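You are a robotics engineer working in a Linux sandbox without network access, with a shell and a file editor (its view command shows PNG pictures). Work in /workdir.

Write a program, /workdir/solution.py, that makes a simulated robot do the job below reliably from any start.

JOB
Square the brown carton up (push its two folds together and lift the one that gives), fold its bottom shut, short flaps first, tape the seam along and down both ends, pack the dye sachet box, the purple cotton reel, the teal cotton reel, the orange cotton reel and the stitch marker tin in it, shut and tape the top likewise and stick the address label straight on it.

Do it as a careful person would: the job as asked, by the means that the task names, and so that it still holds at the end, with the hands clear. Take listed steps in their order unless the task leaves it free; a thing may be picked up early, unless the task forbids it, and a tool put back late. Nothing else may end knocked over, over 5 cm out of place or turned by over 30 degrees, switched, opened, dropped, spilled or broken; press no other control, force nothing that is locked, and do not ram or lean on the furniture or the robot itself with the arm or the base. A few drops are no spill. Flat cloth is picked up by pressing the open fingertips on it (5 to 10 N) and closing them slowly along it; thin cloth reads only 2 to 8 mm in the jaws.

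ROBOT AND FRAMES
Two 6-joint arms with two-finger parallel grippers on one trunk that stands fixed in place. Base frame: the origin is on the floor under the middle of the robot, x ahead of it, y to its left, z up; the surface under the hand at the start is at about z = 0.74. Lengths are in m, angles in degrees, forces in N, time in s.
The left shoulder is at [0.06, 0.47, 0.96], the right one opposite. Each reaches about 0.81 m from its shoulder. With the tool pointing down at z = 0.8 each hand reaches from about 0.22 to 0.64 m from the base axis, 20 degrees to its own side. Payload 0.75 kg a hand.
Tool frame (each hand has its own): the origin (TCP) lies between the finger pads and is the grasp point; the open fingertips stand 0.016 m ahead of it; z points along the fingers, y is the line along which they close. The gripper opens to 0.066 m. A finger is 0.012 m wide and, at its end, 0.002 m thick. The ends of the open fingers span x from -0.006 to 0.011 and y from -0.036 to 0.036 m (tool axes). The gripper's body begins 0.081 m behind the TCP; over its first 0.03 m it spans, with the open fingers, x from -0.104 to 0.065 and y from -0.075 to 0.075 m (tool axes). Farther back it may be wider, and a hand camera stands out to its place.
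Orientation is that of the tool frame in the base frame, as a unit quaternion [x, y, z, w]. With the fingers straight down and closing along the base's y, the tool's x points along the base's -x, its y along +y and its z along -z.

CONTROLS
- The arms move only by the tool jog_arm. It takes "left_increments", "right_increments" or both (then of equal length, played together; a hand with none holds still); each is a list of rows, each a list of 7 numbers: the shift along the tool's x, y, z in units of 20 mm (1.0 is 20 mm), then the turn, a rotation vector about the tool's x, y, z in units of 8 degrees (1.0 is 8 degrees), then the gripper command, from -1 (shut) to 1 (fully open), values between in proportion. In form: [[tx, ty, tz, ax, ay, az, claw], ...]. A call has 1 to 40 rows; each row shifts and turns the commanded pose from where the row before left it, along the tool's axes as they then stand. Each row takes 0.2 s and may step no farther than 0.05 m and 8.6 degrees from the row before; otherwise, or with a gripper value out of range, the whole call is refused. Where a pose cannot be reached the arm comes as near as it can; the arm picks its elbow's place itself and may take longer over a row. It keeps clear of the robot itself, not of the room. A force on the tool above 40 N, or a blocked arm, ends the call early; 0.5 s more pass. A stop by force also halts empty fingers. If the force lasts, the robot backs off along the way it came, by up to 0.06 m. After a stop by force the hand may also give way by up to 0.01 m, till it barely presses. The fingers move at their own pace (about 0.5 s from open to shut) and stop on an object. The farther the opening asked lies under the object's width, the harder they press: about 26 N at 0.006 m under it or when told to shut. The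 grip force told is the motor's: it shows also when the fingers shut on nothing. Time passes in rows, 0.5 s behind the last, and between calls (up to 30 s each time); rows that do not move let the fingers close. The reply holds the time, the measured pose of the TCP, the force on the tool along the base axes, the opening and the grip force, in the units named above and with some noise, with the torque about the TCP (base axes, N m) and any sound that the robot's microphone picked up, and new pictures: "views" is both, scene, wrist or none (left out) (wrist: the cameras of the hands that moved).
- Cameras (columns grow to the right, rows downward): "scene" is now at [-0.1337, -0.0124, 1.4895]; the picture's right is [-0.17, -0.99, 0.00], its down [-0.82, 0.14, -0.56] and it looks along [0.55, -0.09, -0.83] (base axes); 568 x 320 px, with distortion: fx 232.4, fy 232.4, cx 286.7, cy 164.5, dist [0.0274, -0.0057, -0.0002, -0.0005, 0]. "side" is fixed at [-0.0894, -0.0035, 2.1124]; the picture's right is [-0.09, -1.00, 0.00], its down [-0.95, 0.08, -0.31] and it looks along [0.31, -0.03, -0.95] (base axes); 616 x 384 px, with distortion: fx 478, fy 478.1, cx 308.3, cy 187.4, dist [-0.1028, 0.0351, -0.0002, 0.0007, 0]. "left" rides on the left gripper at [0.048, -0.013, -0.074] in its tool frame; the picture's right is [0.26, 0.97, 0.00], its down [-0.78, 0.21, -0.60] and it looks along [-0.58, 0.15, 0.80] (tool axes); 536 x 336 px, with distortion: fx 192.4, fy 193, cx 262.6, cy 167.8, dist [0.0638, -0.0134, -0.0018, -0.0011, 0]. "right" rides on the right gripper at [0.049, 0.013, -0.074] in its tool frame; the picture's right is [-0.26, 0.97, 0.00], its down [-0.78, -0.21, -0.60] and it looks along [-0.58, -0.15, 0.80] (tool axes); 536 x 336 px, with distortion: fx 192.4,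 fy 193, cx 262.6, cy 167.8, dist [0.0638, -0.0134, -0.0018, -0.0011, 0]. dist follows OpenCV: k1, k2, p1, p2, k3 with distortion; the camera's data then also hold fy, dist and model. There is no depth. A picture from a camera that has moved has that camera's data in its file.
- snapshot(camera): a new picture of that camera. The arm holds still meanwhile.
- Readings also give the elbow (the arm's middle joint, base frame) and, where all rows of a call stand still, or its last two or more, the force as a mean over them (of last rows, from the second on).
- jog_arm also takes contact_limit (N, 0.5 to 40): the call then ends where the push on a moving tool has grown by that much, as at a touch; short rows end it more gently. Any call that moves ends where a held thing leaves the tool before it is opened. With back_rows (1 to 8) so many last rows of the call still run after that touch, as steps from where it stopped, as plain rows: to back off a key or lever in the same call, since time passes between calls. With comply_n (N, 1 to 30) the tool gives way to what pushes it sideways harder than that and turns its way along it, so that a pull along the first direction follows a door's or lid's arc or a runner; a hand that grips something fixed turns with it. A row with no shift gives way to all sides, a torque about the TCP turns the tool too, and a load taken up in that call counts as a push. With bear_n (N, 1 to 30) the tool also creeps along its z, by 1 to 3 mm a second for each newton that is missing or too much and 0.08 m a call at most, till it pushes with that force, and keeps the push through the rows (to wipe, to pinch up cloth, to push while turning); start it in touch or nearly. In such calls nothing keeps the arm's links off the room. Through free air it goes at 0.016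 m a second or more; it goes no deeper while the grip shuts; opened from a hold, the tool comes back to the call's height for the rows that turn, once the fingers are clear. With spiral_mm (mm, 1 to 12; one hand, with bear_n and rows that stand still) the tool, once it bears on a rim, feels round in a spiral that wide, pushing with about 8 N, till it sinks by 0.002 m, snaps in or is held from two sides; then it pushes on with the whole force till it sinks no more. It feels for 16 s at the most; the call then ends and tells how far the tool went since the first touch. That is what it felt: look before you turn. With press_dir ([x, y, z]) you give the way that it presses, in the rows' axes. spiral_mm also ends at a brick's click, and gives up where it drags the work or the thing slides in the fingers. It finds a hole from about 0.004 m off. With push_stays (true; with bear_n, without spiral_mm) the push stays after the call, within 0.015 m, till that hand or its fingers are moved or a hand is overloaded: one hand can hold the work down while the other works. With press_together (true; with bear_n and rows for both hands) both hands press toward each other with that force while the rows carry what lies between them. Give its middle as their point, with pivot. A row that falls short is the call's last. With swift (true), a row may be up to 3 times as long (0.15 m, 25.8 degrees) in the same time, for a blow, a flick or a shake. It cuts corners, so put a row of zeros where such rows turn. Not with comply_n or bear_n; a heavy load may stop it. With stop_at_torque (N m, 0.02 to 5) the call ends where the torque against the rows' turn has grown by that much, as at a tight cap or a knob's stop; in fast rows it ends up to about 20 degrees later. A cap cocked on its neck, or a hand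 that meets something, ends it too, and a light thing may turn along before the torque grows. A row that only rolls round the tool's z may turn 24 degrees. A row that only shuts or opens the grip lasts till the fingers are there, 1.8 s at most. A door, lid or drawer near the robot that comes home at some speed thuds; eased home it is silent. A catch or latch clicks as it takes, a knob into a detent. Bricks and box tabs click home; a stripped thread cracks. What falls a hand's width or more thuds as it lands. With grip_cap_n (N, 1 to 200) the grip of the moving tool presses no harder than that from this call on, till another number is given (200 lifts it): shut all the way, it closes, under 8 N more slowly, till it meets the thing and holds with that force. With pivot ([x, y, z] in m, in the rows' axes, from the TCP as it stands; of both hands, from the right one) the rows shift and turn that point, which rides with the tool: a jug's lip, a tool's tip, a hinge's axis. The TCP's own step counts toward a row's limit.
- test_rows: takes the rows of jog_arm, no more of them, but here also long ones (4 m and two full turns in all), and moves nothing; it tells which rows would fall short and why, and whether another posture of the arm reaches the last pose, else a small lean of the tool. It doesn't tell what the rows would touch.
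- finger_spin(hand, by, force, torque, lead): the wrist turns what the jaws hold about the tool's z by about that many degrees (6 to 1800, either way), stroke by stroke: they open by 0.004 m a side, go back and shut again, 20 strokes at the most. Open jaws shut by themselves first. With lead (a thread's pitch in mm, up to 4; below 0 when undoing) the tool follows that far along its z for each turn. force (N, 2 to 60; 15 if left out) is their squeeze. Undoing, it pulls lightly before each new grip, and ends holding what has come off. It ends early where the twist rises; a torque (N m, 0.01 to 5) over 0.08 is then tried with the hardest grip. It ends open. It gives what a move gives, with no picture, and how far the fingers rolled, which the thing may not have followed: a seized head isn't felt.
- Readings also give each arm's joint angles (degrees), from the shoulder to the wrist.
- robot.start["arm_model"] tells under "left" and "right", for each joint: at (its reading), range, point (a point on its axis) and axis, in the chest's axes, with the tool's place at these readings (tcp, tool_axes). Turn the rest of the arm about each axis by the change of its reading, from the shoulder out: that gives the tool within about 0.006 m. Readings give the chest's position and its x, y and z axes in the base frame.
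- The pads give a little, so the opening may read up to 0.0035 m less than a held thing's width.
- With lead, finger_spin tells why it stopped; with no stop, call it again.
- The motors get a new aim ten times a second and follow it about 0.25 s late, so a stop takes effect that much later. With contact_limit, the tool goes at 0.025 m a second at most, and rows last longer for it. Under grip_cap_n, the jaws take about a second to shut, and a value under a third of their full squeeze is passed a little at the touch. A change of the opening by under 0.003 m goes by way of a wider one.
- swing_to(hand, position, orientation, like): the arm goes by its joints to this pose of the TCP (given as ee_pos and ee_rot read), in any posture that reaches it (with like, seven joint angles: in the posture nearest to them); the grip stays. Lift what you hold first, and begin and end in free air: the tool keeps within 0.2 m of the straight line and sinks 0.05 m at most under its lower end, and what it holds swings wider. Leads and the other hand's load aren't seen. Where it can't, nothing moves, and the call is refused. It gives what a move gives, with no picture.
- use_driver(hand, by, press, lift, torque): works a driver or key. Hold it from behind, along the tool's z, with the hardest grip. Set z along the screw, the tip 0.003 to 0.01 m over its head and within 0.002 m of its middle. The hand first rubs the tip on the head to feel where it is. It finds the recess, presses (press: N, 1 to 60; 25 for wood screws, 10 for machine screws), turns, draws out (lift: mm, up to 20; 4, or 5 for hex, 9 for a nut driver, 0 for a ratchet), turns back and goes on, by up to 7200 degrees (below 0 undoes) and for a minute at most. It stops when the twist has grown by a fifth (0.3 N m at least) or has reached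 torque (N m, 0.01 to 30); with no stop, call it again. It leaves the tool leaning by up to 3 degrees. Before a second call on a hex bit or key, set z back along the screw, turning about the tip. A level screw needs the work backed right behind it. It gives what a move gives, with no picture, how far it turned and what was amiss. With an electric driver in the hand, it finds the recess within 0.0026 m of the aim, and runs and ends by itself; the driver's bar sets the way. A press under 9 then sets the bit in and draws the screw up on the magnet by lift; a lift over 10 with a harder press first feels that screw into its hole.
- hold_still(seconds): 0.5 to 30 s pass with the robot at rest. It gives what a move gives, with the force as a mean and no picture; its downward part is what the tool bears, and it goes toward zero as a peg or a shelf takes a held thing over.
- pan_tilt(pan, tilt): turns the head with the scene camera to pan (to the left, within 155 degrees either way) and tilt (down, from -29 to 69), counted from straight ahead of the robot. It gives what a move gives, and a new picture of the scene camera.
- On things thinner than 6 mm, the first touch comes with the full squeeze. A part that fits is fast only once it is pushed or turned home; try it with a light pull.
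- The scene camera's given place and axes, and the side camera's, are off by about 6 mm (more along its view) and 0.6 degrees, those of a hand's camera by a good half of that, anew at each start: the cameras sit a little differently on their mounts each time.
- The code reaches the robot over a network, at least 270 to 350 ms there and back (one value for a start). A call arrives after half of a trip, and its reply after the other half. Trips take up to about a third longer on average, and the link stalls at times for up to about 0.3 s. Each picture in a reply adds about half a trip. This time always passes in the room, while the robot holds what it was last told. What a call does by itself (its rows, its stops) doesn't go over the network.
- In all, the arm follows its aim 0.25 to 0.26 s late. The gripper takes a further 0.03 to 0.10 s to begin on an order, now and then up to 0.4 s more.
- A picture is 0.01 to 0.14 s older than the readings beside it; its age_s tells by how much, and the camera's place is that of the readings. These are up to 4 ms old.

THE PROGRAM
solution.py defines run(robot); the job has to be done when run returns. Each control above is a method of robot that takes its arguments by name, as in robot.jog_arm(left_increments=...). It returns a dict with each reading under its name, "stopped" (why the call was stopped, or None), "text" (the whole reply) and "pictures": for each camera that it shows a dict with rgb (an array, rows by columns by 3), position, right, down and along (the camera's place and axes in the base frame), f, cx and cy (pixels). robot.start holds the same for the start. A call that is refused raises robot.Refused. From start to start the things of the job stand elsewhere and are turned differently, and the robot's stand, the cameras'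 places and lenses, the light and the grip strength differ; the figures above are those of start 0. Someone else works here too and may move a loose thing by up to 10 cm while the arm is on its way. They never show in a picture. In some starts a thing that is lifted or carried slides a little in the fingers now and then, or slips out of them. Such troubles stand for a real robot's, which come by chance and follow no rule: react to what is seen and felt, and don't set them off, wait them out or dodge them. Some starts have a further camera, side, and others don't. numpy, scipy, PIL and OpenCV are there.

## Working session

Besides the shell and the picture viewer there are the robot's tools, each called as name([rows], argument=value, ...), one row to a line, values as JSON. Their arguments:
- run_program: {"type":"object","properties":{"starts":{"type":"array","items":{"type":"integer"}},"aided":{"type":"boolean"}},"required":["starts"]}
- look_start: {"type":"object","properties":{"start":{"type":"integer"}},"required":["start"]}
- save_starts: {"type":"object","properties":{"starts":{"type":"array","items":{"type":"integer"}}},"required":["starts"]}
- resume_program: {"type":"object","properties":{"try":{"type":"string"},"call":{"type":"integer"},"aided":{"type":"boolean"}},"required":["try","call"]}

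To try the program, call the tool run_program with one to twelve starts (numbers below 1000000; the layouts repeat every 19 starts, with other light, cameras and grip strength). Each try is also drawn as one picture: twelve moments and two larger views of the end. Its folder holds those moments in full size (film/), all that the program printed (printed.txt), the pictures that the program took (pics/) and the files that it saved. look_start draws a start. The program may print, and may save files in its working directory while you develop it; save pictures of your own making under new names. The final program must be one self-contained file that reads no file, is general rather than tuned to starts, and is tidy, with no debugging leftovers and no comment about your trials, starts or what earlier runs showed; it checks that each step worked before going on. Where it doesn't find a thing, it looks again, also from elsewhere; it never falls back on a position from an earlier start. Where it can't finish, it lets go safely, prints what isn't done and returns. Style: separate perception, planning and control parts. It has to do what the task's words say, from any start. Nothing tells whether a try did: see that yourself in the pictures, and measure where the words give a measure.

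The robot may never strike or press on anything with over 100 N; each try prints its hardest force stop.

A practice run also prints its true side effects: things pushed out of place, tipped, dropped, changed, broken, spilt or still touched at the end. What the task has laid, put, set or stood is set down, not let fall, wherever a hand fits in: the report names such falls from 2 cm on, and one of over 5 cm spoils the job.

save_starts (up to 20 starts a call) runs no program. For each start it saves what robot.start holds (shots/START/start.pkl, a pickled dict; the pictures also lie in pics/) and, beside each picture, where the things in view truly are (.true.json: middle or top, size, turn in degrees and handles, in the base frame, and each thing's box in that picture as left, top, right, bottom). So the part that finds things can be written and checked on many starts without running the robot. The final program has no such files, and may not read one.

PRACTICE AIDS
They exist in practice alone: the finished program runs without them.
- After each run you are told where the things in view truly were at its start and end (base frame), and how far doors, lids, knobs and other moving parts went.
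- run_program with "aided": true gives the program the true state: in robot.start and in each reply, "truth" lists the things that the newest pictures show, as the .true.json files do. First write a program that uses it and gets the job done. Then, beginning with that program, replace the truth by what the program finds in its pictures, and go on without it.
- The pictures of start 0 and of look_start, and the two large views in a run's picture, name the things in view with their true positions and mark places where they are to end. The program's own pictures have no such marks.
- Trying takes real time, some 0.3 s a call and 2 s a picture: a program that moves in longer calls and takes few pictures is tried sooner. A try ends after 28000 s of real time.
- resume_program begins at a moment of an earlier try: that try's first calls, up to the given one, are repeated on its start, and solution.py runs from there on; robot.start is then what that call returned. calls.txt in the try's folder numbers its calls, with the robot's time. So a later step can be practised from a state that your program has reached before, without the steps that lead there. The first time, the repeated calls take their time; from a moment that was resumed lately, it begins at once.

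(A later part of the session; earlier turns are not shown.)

View /workdir/view/c.png

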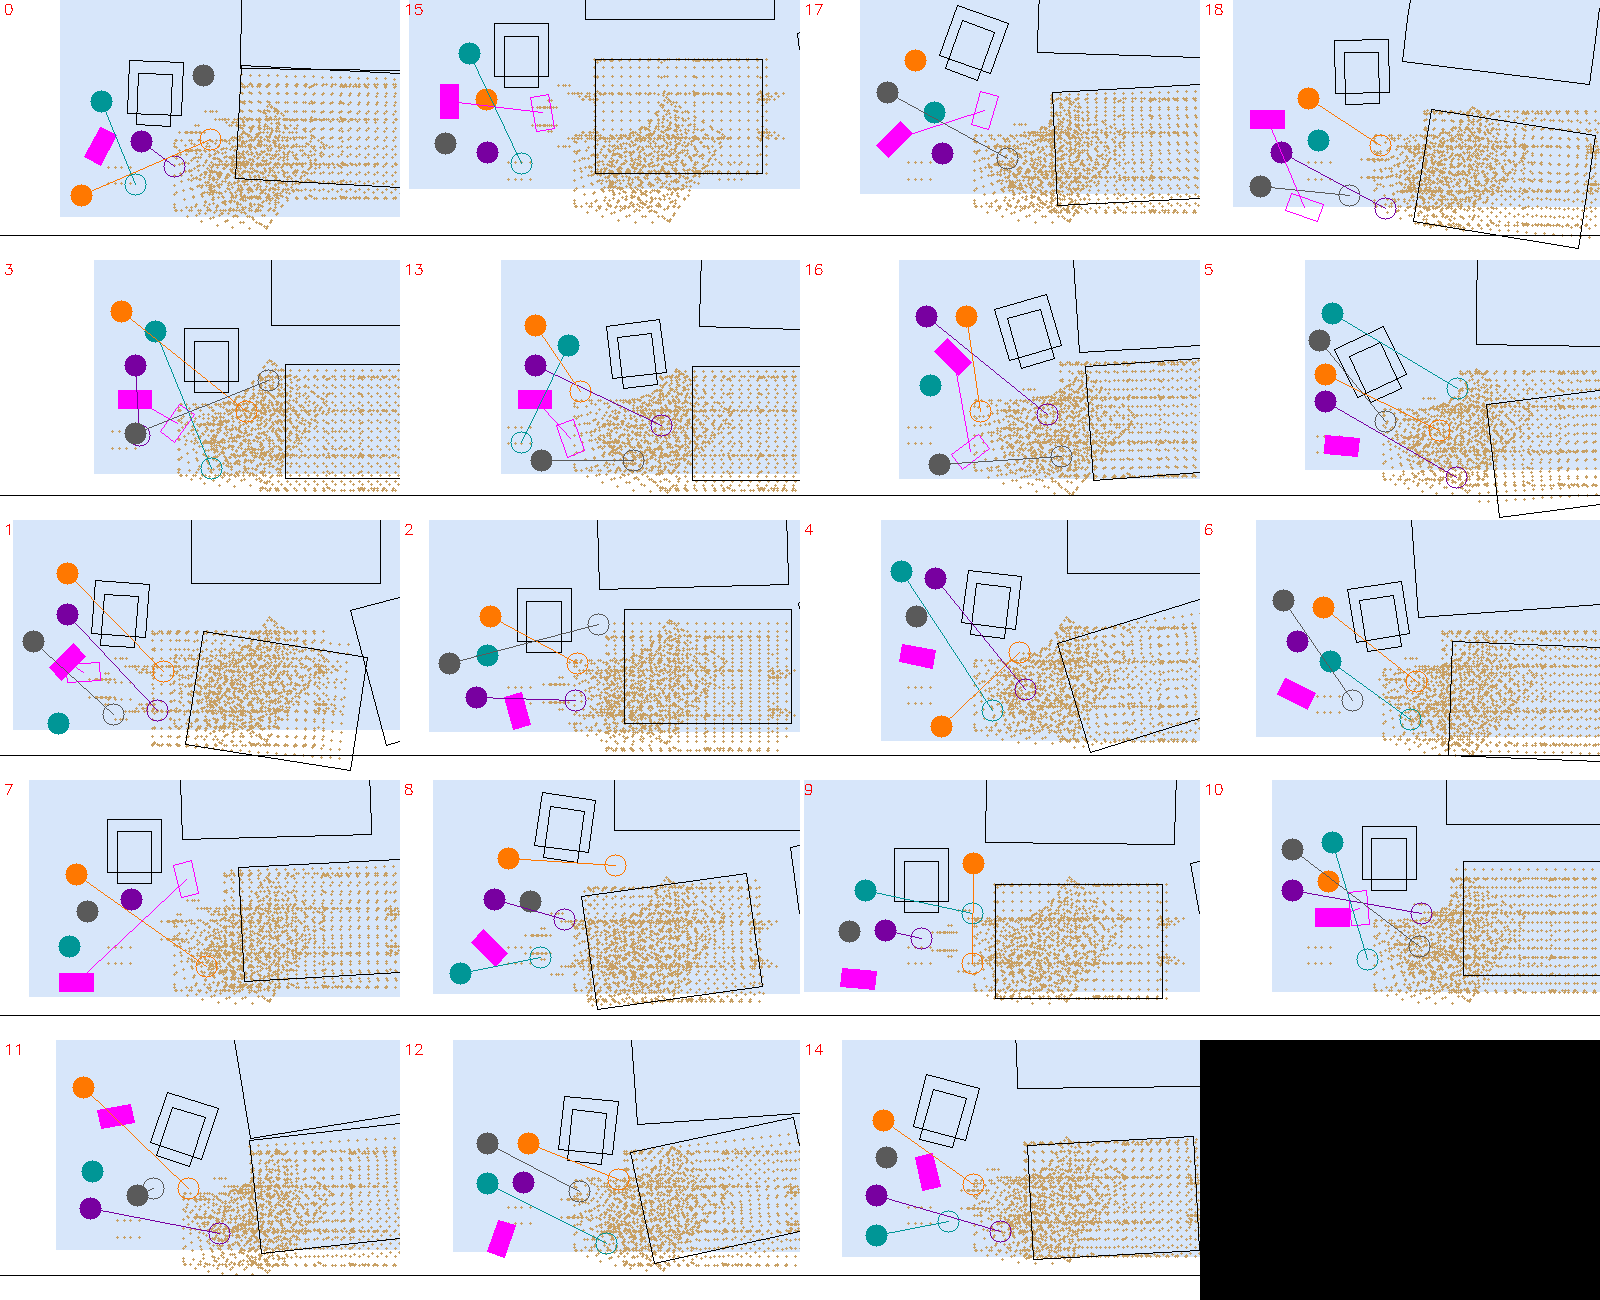

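```bash
cd /workdir; wc -l dev/src/*
```

```text
  362 dev/src/1_geometry.py
  427 dev/src/2_perception.py
  676 dev/src/3_planning.py
  189 dev/src/4_control.py
  256 dev/src/5_job.py
 1910 total
```

```bash
cd /workdir; cat dev/src/1_geometry.py
```

```text
"""Erect a flat carton, tape its bottom, pack it, tape its top and label it.

Lengths are in metres, angles in degrees and forces in newtons. A pose is a 4 x 4 matrix,
in the base frame unless its name says otherwise. The file has five parts: geometry,
perception, planning, control, and the steps of the job.
"""
import itertools
from dataclasses import dataclass, field, replace
from functools import cache, cached_property

import cv2
import numpy as np
from scipy.optimize import least_squares
from scipy.spatial.transform import Rotation


class Failure(Exception):
    """Something did not work out; the message says what."""


class Unreachable(Failure):
    """An arm cannot take a pose."""


class Stopped(Failure):
    """The robot ended a move early."""


# ======================================================================================
# Geometry
# ======================================================================================

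X, Y, Z = np.eye(3)


def sin(degrees):
    return np.sin(np.radians(degrees))


def cos(degrees):
    return np.cos(np.radians(degrees))


def wrap(degrees, period=360):
    return (degrees + period / 2) % period - period / 2


def length(vector):
    return np.linalg.norm(vector, axis=-1)


def unit(vector):
    return np.asarray(vector, float) / length(vector)


def shift(x=0.0, y=0.0, z=0.0):
    pose = np.eye(4)
    pose[:3, 3] = x, y, z
    return pose


def spin(vector):
    """The turn by a rotation vector."""
    pose = np.eye(4)
    pose[:3, :3] = cv2.Rodrigues(np.radians(np.asarray(vector, float)))[0]
    return pose


def turn(axis, degrees):
    return spin(unit(axis) * degrees)


def twist(pose):
    """The rotation vector of a pose."""
    return np.degrees(Rotation.from_matrix(pose[:3, :3]).as_rotvec())


def inverse(pose):
    result = np.eye(4)
    result[:3, :3] = pose[:3, :3].T
    result[:3, 3] = -pose[:3, :3].T @ pose[:3, 3]
    return result


def apply(pose, points):
    return np.asarray(points, float) @ pose[:3, :3].T + pose[:3, 3]


def origin(pose):
    return pose[:3, 3]


def heading(pose):
    """The direction of a pose's x axis, seen from above."""
    return np.degrees(np.arctan2(pose[1, 0], pose[0, 0]))


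def placed(x, y, z, yaw=0.0):
    return shift(x, y, z) @ turn(Z, yaw)


def aimed(point, z_axis, x_towards):
    """The pose at a point with the given z axis, its x axis as near to x_towards as may be."""
    z_axis = unit(z_axis)
    x_axis = unit(x_towards - z_axis * (z_axis @ x_towards))
    pose = shift(*point)
    pose[:3, :3] = np.column_stack([x_axis, np.cross(z_axis, x_axis), z_axis])
    return pose


def blend(first, second, share):
    pose = first @ spin(share * twist(inverse(first) @ second))
    pose[:3, 3] = origin(first) + share * (origin(second) - origin(first))
    return pose


def apart(first, second):
    """Distance and angle between two poses."""
    return length(origin(second) - origin(first)), length(twist(inverse(first) @ second))


def grid(*axes):
    return np.array(list(itertools.product(*axes)), float)


# ---- The robot -----------------------------------------------------------------------

SIDES = ("left", "right")
OUTWARD = {"left": 1.0, "right": -1.0}
SHOULDER = {side: np.array([0.06, 0.47 * OUTWARD[side], 0.96]) for side in SIDES}
UPPER_ARM, FOREARM, WRIST_TO_TCP = np.hypot(0.3, 0.06), 0.3, 0.2
ELBOW_KINK = np.degrees(np.arctan2(0.06, 0.3))
JOINT_RANGE = np.array([[-170, -100, 28, -170, 8, -171], [170, 66, 174, 170, 122, 171]], float)
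FLANGE_TO_TOOL = aimed((WRIST_TO_TCP, 0, 0), X, -Z)
FULL_OPENING = 0.066
FINGERTIP = 0.016
FINGER_WIDTH = 0.012
CAMERA_PLACE = {side: np.array([0.0485, -0.013 * OUTWARD[side], -0.074]) for side in SIDES}
CAMERA_AXIS = {side: unit([-0.58, 0.15 * OUTWARD[side], 0.8]) for side in SIDES}


def chain(side, joints):
    """The TCP's pose, the six joint axes and a point on each of them."""
    sense = -OUTWARD[side]
    base = shift(*SHOULDER[side]) @ spin(Z * sense * joints[0])
    elbow = origin(base @ spin(Y * (joints[1] + ELBOW_KINK)) @ shift(z=UPPER_ARM))
    forearm = base @ spin(Y * (joints[1] + joints[2] - 90))
    forearm[:3, 3] = wrist = elbow + FOREARM * forearm[:3, 0]
    rolled = forearm @ spin(X * sense * joints[3])
    bent = rolled @ spin(Y * joints[4])
    axes = [sense * Z, base[:3, 1], base[:3, 1], sense * forearm[:3, 0], rolled[:3, 1], sense * bent[:3, 0]]
    points = [SHOULDER[side], SHOULDER[side], elbow, wrist, wrist, wrist]
    return bent @ spin(X * sense * joints[5]) @ FLANGE_TO_TOOL, np.array(axes), np.array(points)


def tool_pose(side, joints):
    return chain(side, joints)[0]


def joints_for(side, pose):
    """The joint angles for a TCP pose, elbow up and wrist bent down, regardless of their range."""
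    sense = -OUTWARD[side]
    wrist = origin(pose) - WRIST_TO_TCP * pose[:3, 2] - SHOULDER[side]
    span = min(length(wrist), UPPER_ARM + FOREARM - 1e-6)
    at_shoulder = np.arccos(np.clip((UPPER_ARM**2 + span**2 - FOREARM**2) / (2 * UPPER_ARM * span), -1, 1))
    at_elbow = np.arccos((UPPER_ARM**2 + FOREARM**2 - span**2) / (2 * UPPER_ARM * FOREARM))
    bearing = np.degrees(np.arctan2(wrist[1], wrist[0]))
    lift = np.degrees(np.arctan2(length(wrist[:2]), wrist[2]) - at_shoulder) - ELBOW_KINK
    elbow = 180 - np.degrees(at_elbow) + ELBOW_KINK
    rest = (spin(Z * bearing) @ spin(Y * (lift + elbow - 90))).T[:3, :3] @ pose[:3, :3] @ FLANGE_TO_TOOL[:3, :3].T
    roll, bend, last = np.degrees([np.arctan2(rest[1, 0], -rest[2, 0]), np.arccos(np.clip(rest[0, 0], -1, 1)),
                                   np.arctan2(rest[0, 1], rest[0, 2])])
    return np.array([sense * bearing, lift, elbow, sense * roll, bend, sense * last])


def joint_margin(joints):
    """Degrees left to the nearest end of a joint's range; negative beyond it."""
    return min(np.min(joints - JOINT_RANGE[0]), np.min(JOINT_RANGE[1] - joints))


def hand_points(opening=FULL_OPENING):
    """Points on the outside of a gripper, in its tool frame."""
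    half = opening / 2
    return np.vstack([
        grid((-0.006, 0.006), (-half - 0.003, half + 0.003), (FINGERTIP,)),
        grid((-0.016, 0.018), (-half - 0.017, half + 0.017), (-0.017,)),
        grid((-0.028, 0.028), (-half - 0.035, half + 0.035), (-0.05,)),
        grid((-0.018, 0.018), (-0.075, 0.075), (-0.081, -0.1)),
        grid((-0.016, 0.018), (-half - 0.01, half + 0.01), (0.0,)) * (0.65, 1, 1),
        grid((-0.03, 0.03), (-0.035, 0.035), (-0.081, -0.14, -0.2)),
        grid((-0.104, -0.065), (-0.022, 0.022), (-0.1, -0.145)),
        grid((0.065,), (-0.02, 0.02), (-0.074, -0.095)),
    ])


def arm_points(side, joints, held):
    """Points on the outside of the forearm, and the given points of the tool frame."""
    pose, _, points = chain(side, joints)
    forearm = points[3] + np.linspace(0, 1, 5)[:, None] * (points[2] - points[3])
    return np.vstack([apply(pose, held), *(forearm + 0.035 * way for way in (X, -X, Y, -Y, -Z))])


def fingertips(point, pointing, x_towards):
    """The TCP pose that has the middle between the fingertips at a point."""
    return aimed(point, pointing, x_towards) @ shift(z=-FINGERTIP)


# ---- The things of the job -----------------------------------------------------------

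TABLE = 0.74

CARD = 0.003
HALF_LENGTH, HALF_WIDTH = 0.113, 0.078
WALL, FLAP = 0.101, 0.076
FLAT_SKEW = 2.0

REEL, TIN = (0.049, 0.049, 0.042), (0.049, 0.049, 0.026)
ITEMS = {"dye sachet box": (0.075, 0.04, 0.03), "purple cotton reel": REEL, "teal cotton reel": REEL,
         "orange cotton reel": REEL, "stitch marker tin": TIN}

LABEL_HEIGHT, LABEL_LENGTH, LABEL_WIDTH = 0.815, 0.114, 0.076

# The tape gun's frame: x along the handle towards the roller, z along the roll's axle.
GUN_SIZE = (0.31, 0.125, 0.058)
GUN_HUB, GUN_HANDLE, GUN_ROLLER = np.array([[0.04, 0.007, 0], [-0.093, -0.017, 0], [0.139, -0.048, 0]])
ROLL_RADIUS, ROLLER_RADIUS = 0.055, 0.015


def outside(beyond):
    """The distance from a shape, given how far a point lies beyond each pair of its sides."""
    return length(np.maximum(beyond, 0)) + np.minimum(beyond.max(axis=-1), 0)


@dataclass(frozen=True)
class Box:
    """A block, by the pose of its middle and its half sizes."""
    pose: np.ndarray
    half: np.ndarray

    def corners(self):
        return apply(self.pose, grid((-1, 1), (-1, 1), (-1, 1)) * self.half)

    def distance(self, points):
        """How far points are from the block; negative inside it."""
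        return outside(np.abs(apply(inverse(self.pose), points)) - self.half)

    def hit(self, eye, points):
        """Which of the rays from eye through the points meet the block."""
        local = inverse(self.pose)
        start = apply(local, eye)
        rays = apply(local, points) - start + 1e-12
        near, far = (-self.half - start) / rays, (self.half - start) / rays
        return np.minimum(near, far).max(axis=-1) < np.maximum(near, far).min(axis=-1)


class Drum(Box):
    """The upright cylinder that fills a block."""

    def distance(self, points):
        local = apply(inverse(self.pose), points)
        return outside(np.stack([length(local[..., :2]), np.abs(local[..., 2])], axis=-1) - self.half[1:])


def block(pose, size):
    """A block of the given size that stands on a pose."""
    return Box(pose @ shift(z=size[2] / 2), np.array(size) / 2)


def grown(box, margin):
    return replace(box, half=box.half + margin)


BASE_PLATE = block(shift(0, 0, 0.755), (0.354, 1.4, 0.078))


def hand_bulk(pose):
    return [Box(pose @ shift(z=-0.09), np.array([0.03, 0.075, 0.106])), Box(pose @ shift(-0.02, 0, -0.11), np.array([0.085, 0.025, 0.036]))]


def bulk(name, place):
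    """The room that a thing takes at its place on the table."""
    if name == "leaflet":
        return [block(place @ turn(Y, 20) @ shift(0.1), (0.2, 0.42, 0.285))]
    if name == "address label":
        return [block(place @ shift(0.026), (0.118, 0.12, LABEL_HEIGHT - TABLE)),
                block(place @ shift(z=LABEL_HEIGHT - TABLE - 0.01), (LABEL_LENGTH, LABEL_WIDTH, 0.01))]
    box = block(place, ITEMS.get(name, GUN_SIZE))
    return [Drum(box.pose, box.half) if box.half[0] == box.half[1] else box]


def bulks(places, *without):
    return [box for name, place in places.items() if name not in without for box in bulk(name, place)]


def gun_blocks(gun):
    """The tape gun's roll and handle, which have warm colours."""
    roll = [Box(gun @ shift(*GUN_HUB) @ turn(Z, angle), np.array([ROLL_RADIUS, 0.0147, 0.024])) for angle in range(0, 180, 30)]
    return roll + [Box(gun @ shift(*GUN_HANDLE), np.array([0.062, 0.0115, 0.016]))]


@dataclass(frozen=True)
class Carton:
    """The carton as a tube of four walls with a flap at both ends of each.

    Its frame has x along the long walls and z through the tube. Skew is the angle between
    a long and a short wall. The flaps of the upper (+z) and lower end are listed for the
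    walls at -y, +x, +y, -x, by how far they are folded in.
    """
    pose: np.ndarray
    skew: float = 90.0
    upper: tuple = (0.0, 0.0, 0.0, 0.0)
    lower: tuple = (0.0, 0.0, 0.0, 0.0)

    @property
    def rim(self):
        """The frame in the middle of the upper end, level with the outside of its shut flaps."""
        return self.pose @ shift(z=WALL / 2 + CARD / 2)

    def folds(self):
        """The four folds between the walls, at mid-height and on the inside, in the carton's frame."""
        long, short = (HALF_LENGTH - CARD) * X, (HALF_WIDTH - CARD) * (cos(self.skew) * X + sin(self.skew) * Y)
        return np.array([-long - short, long - short, long + short, -long + short])

    def panels(self):
        folds, boxes = self.folds(), []
        for index, (start, end) in enumerate(zip(folds, np.roll(folds, -1, axis=0))):
            span = length(end - start)
            wall = self.pose @ aimed((start + end) / 2, Z, end - start) @ shift(y=-CARD / 2)
            boxes.append(Box(wall, np.array([span, CARD, WALL]) / 2))
            hinge = WALL / 2 - CARD * (index % 2)
            for way, angle in ((1, self.upper[index]), (-1, self.lower[index])):
                flap = wall @ shift(z=way * hinge) @ turn(X, -way * angle) @ shift(z=way * FLAP / 2)
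                boxes.append(Box(flap, np.array([span - 2 * CARD, CARD, FLAP]) / 2))
        return boxes

    def corners(self):
        return np.vstack([panel.corners() for panel in self.panels()])

    def bulk(self):
        corners = apply(inverse(self.pose), self.corners())
        low, high = corners.min(axis=0), corners.max(axis=0)
        return Box(self.pose @ shift(*(low + high) / 2), (high - low) / 2)

    def resting(self):
        """Raised or lowered so that it touches the table."""
        return replace(self, pose=shift(z=TABLE - self.corners()[:, 2].min()) @ self.pose)

    def bed(self):
        """For the lying tube, the level frame on the table under the middle of its lowest wall."""
        return placed(*apply(self.pose, self.folds()[:2].mean(axis=0))[:2], TABLE, heading(self.pose))


SHUT = (90.0,) * 4


def lying_carton(bed, skew=FLAT_SKEW):
    across = HALF_WIDTH - CARD
    return Carton(bed @ shift(across * cos(skew), 0, CARD + across * sin(skew)) @ turn(X, 90), skew)


def standing_carton(place, lower=(0.0,) * 4):
    return Carton(place, lower=lower).resting()
```

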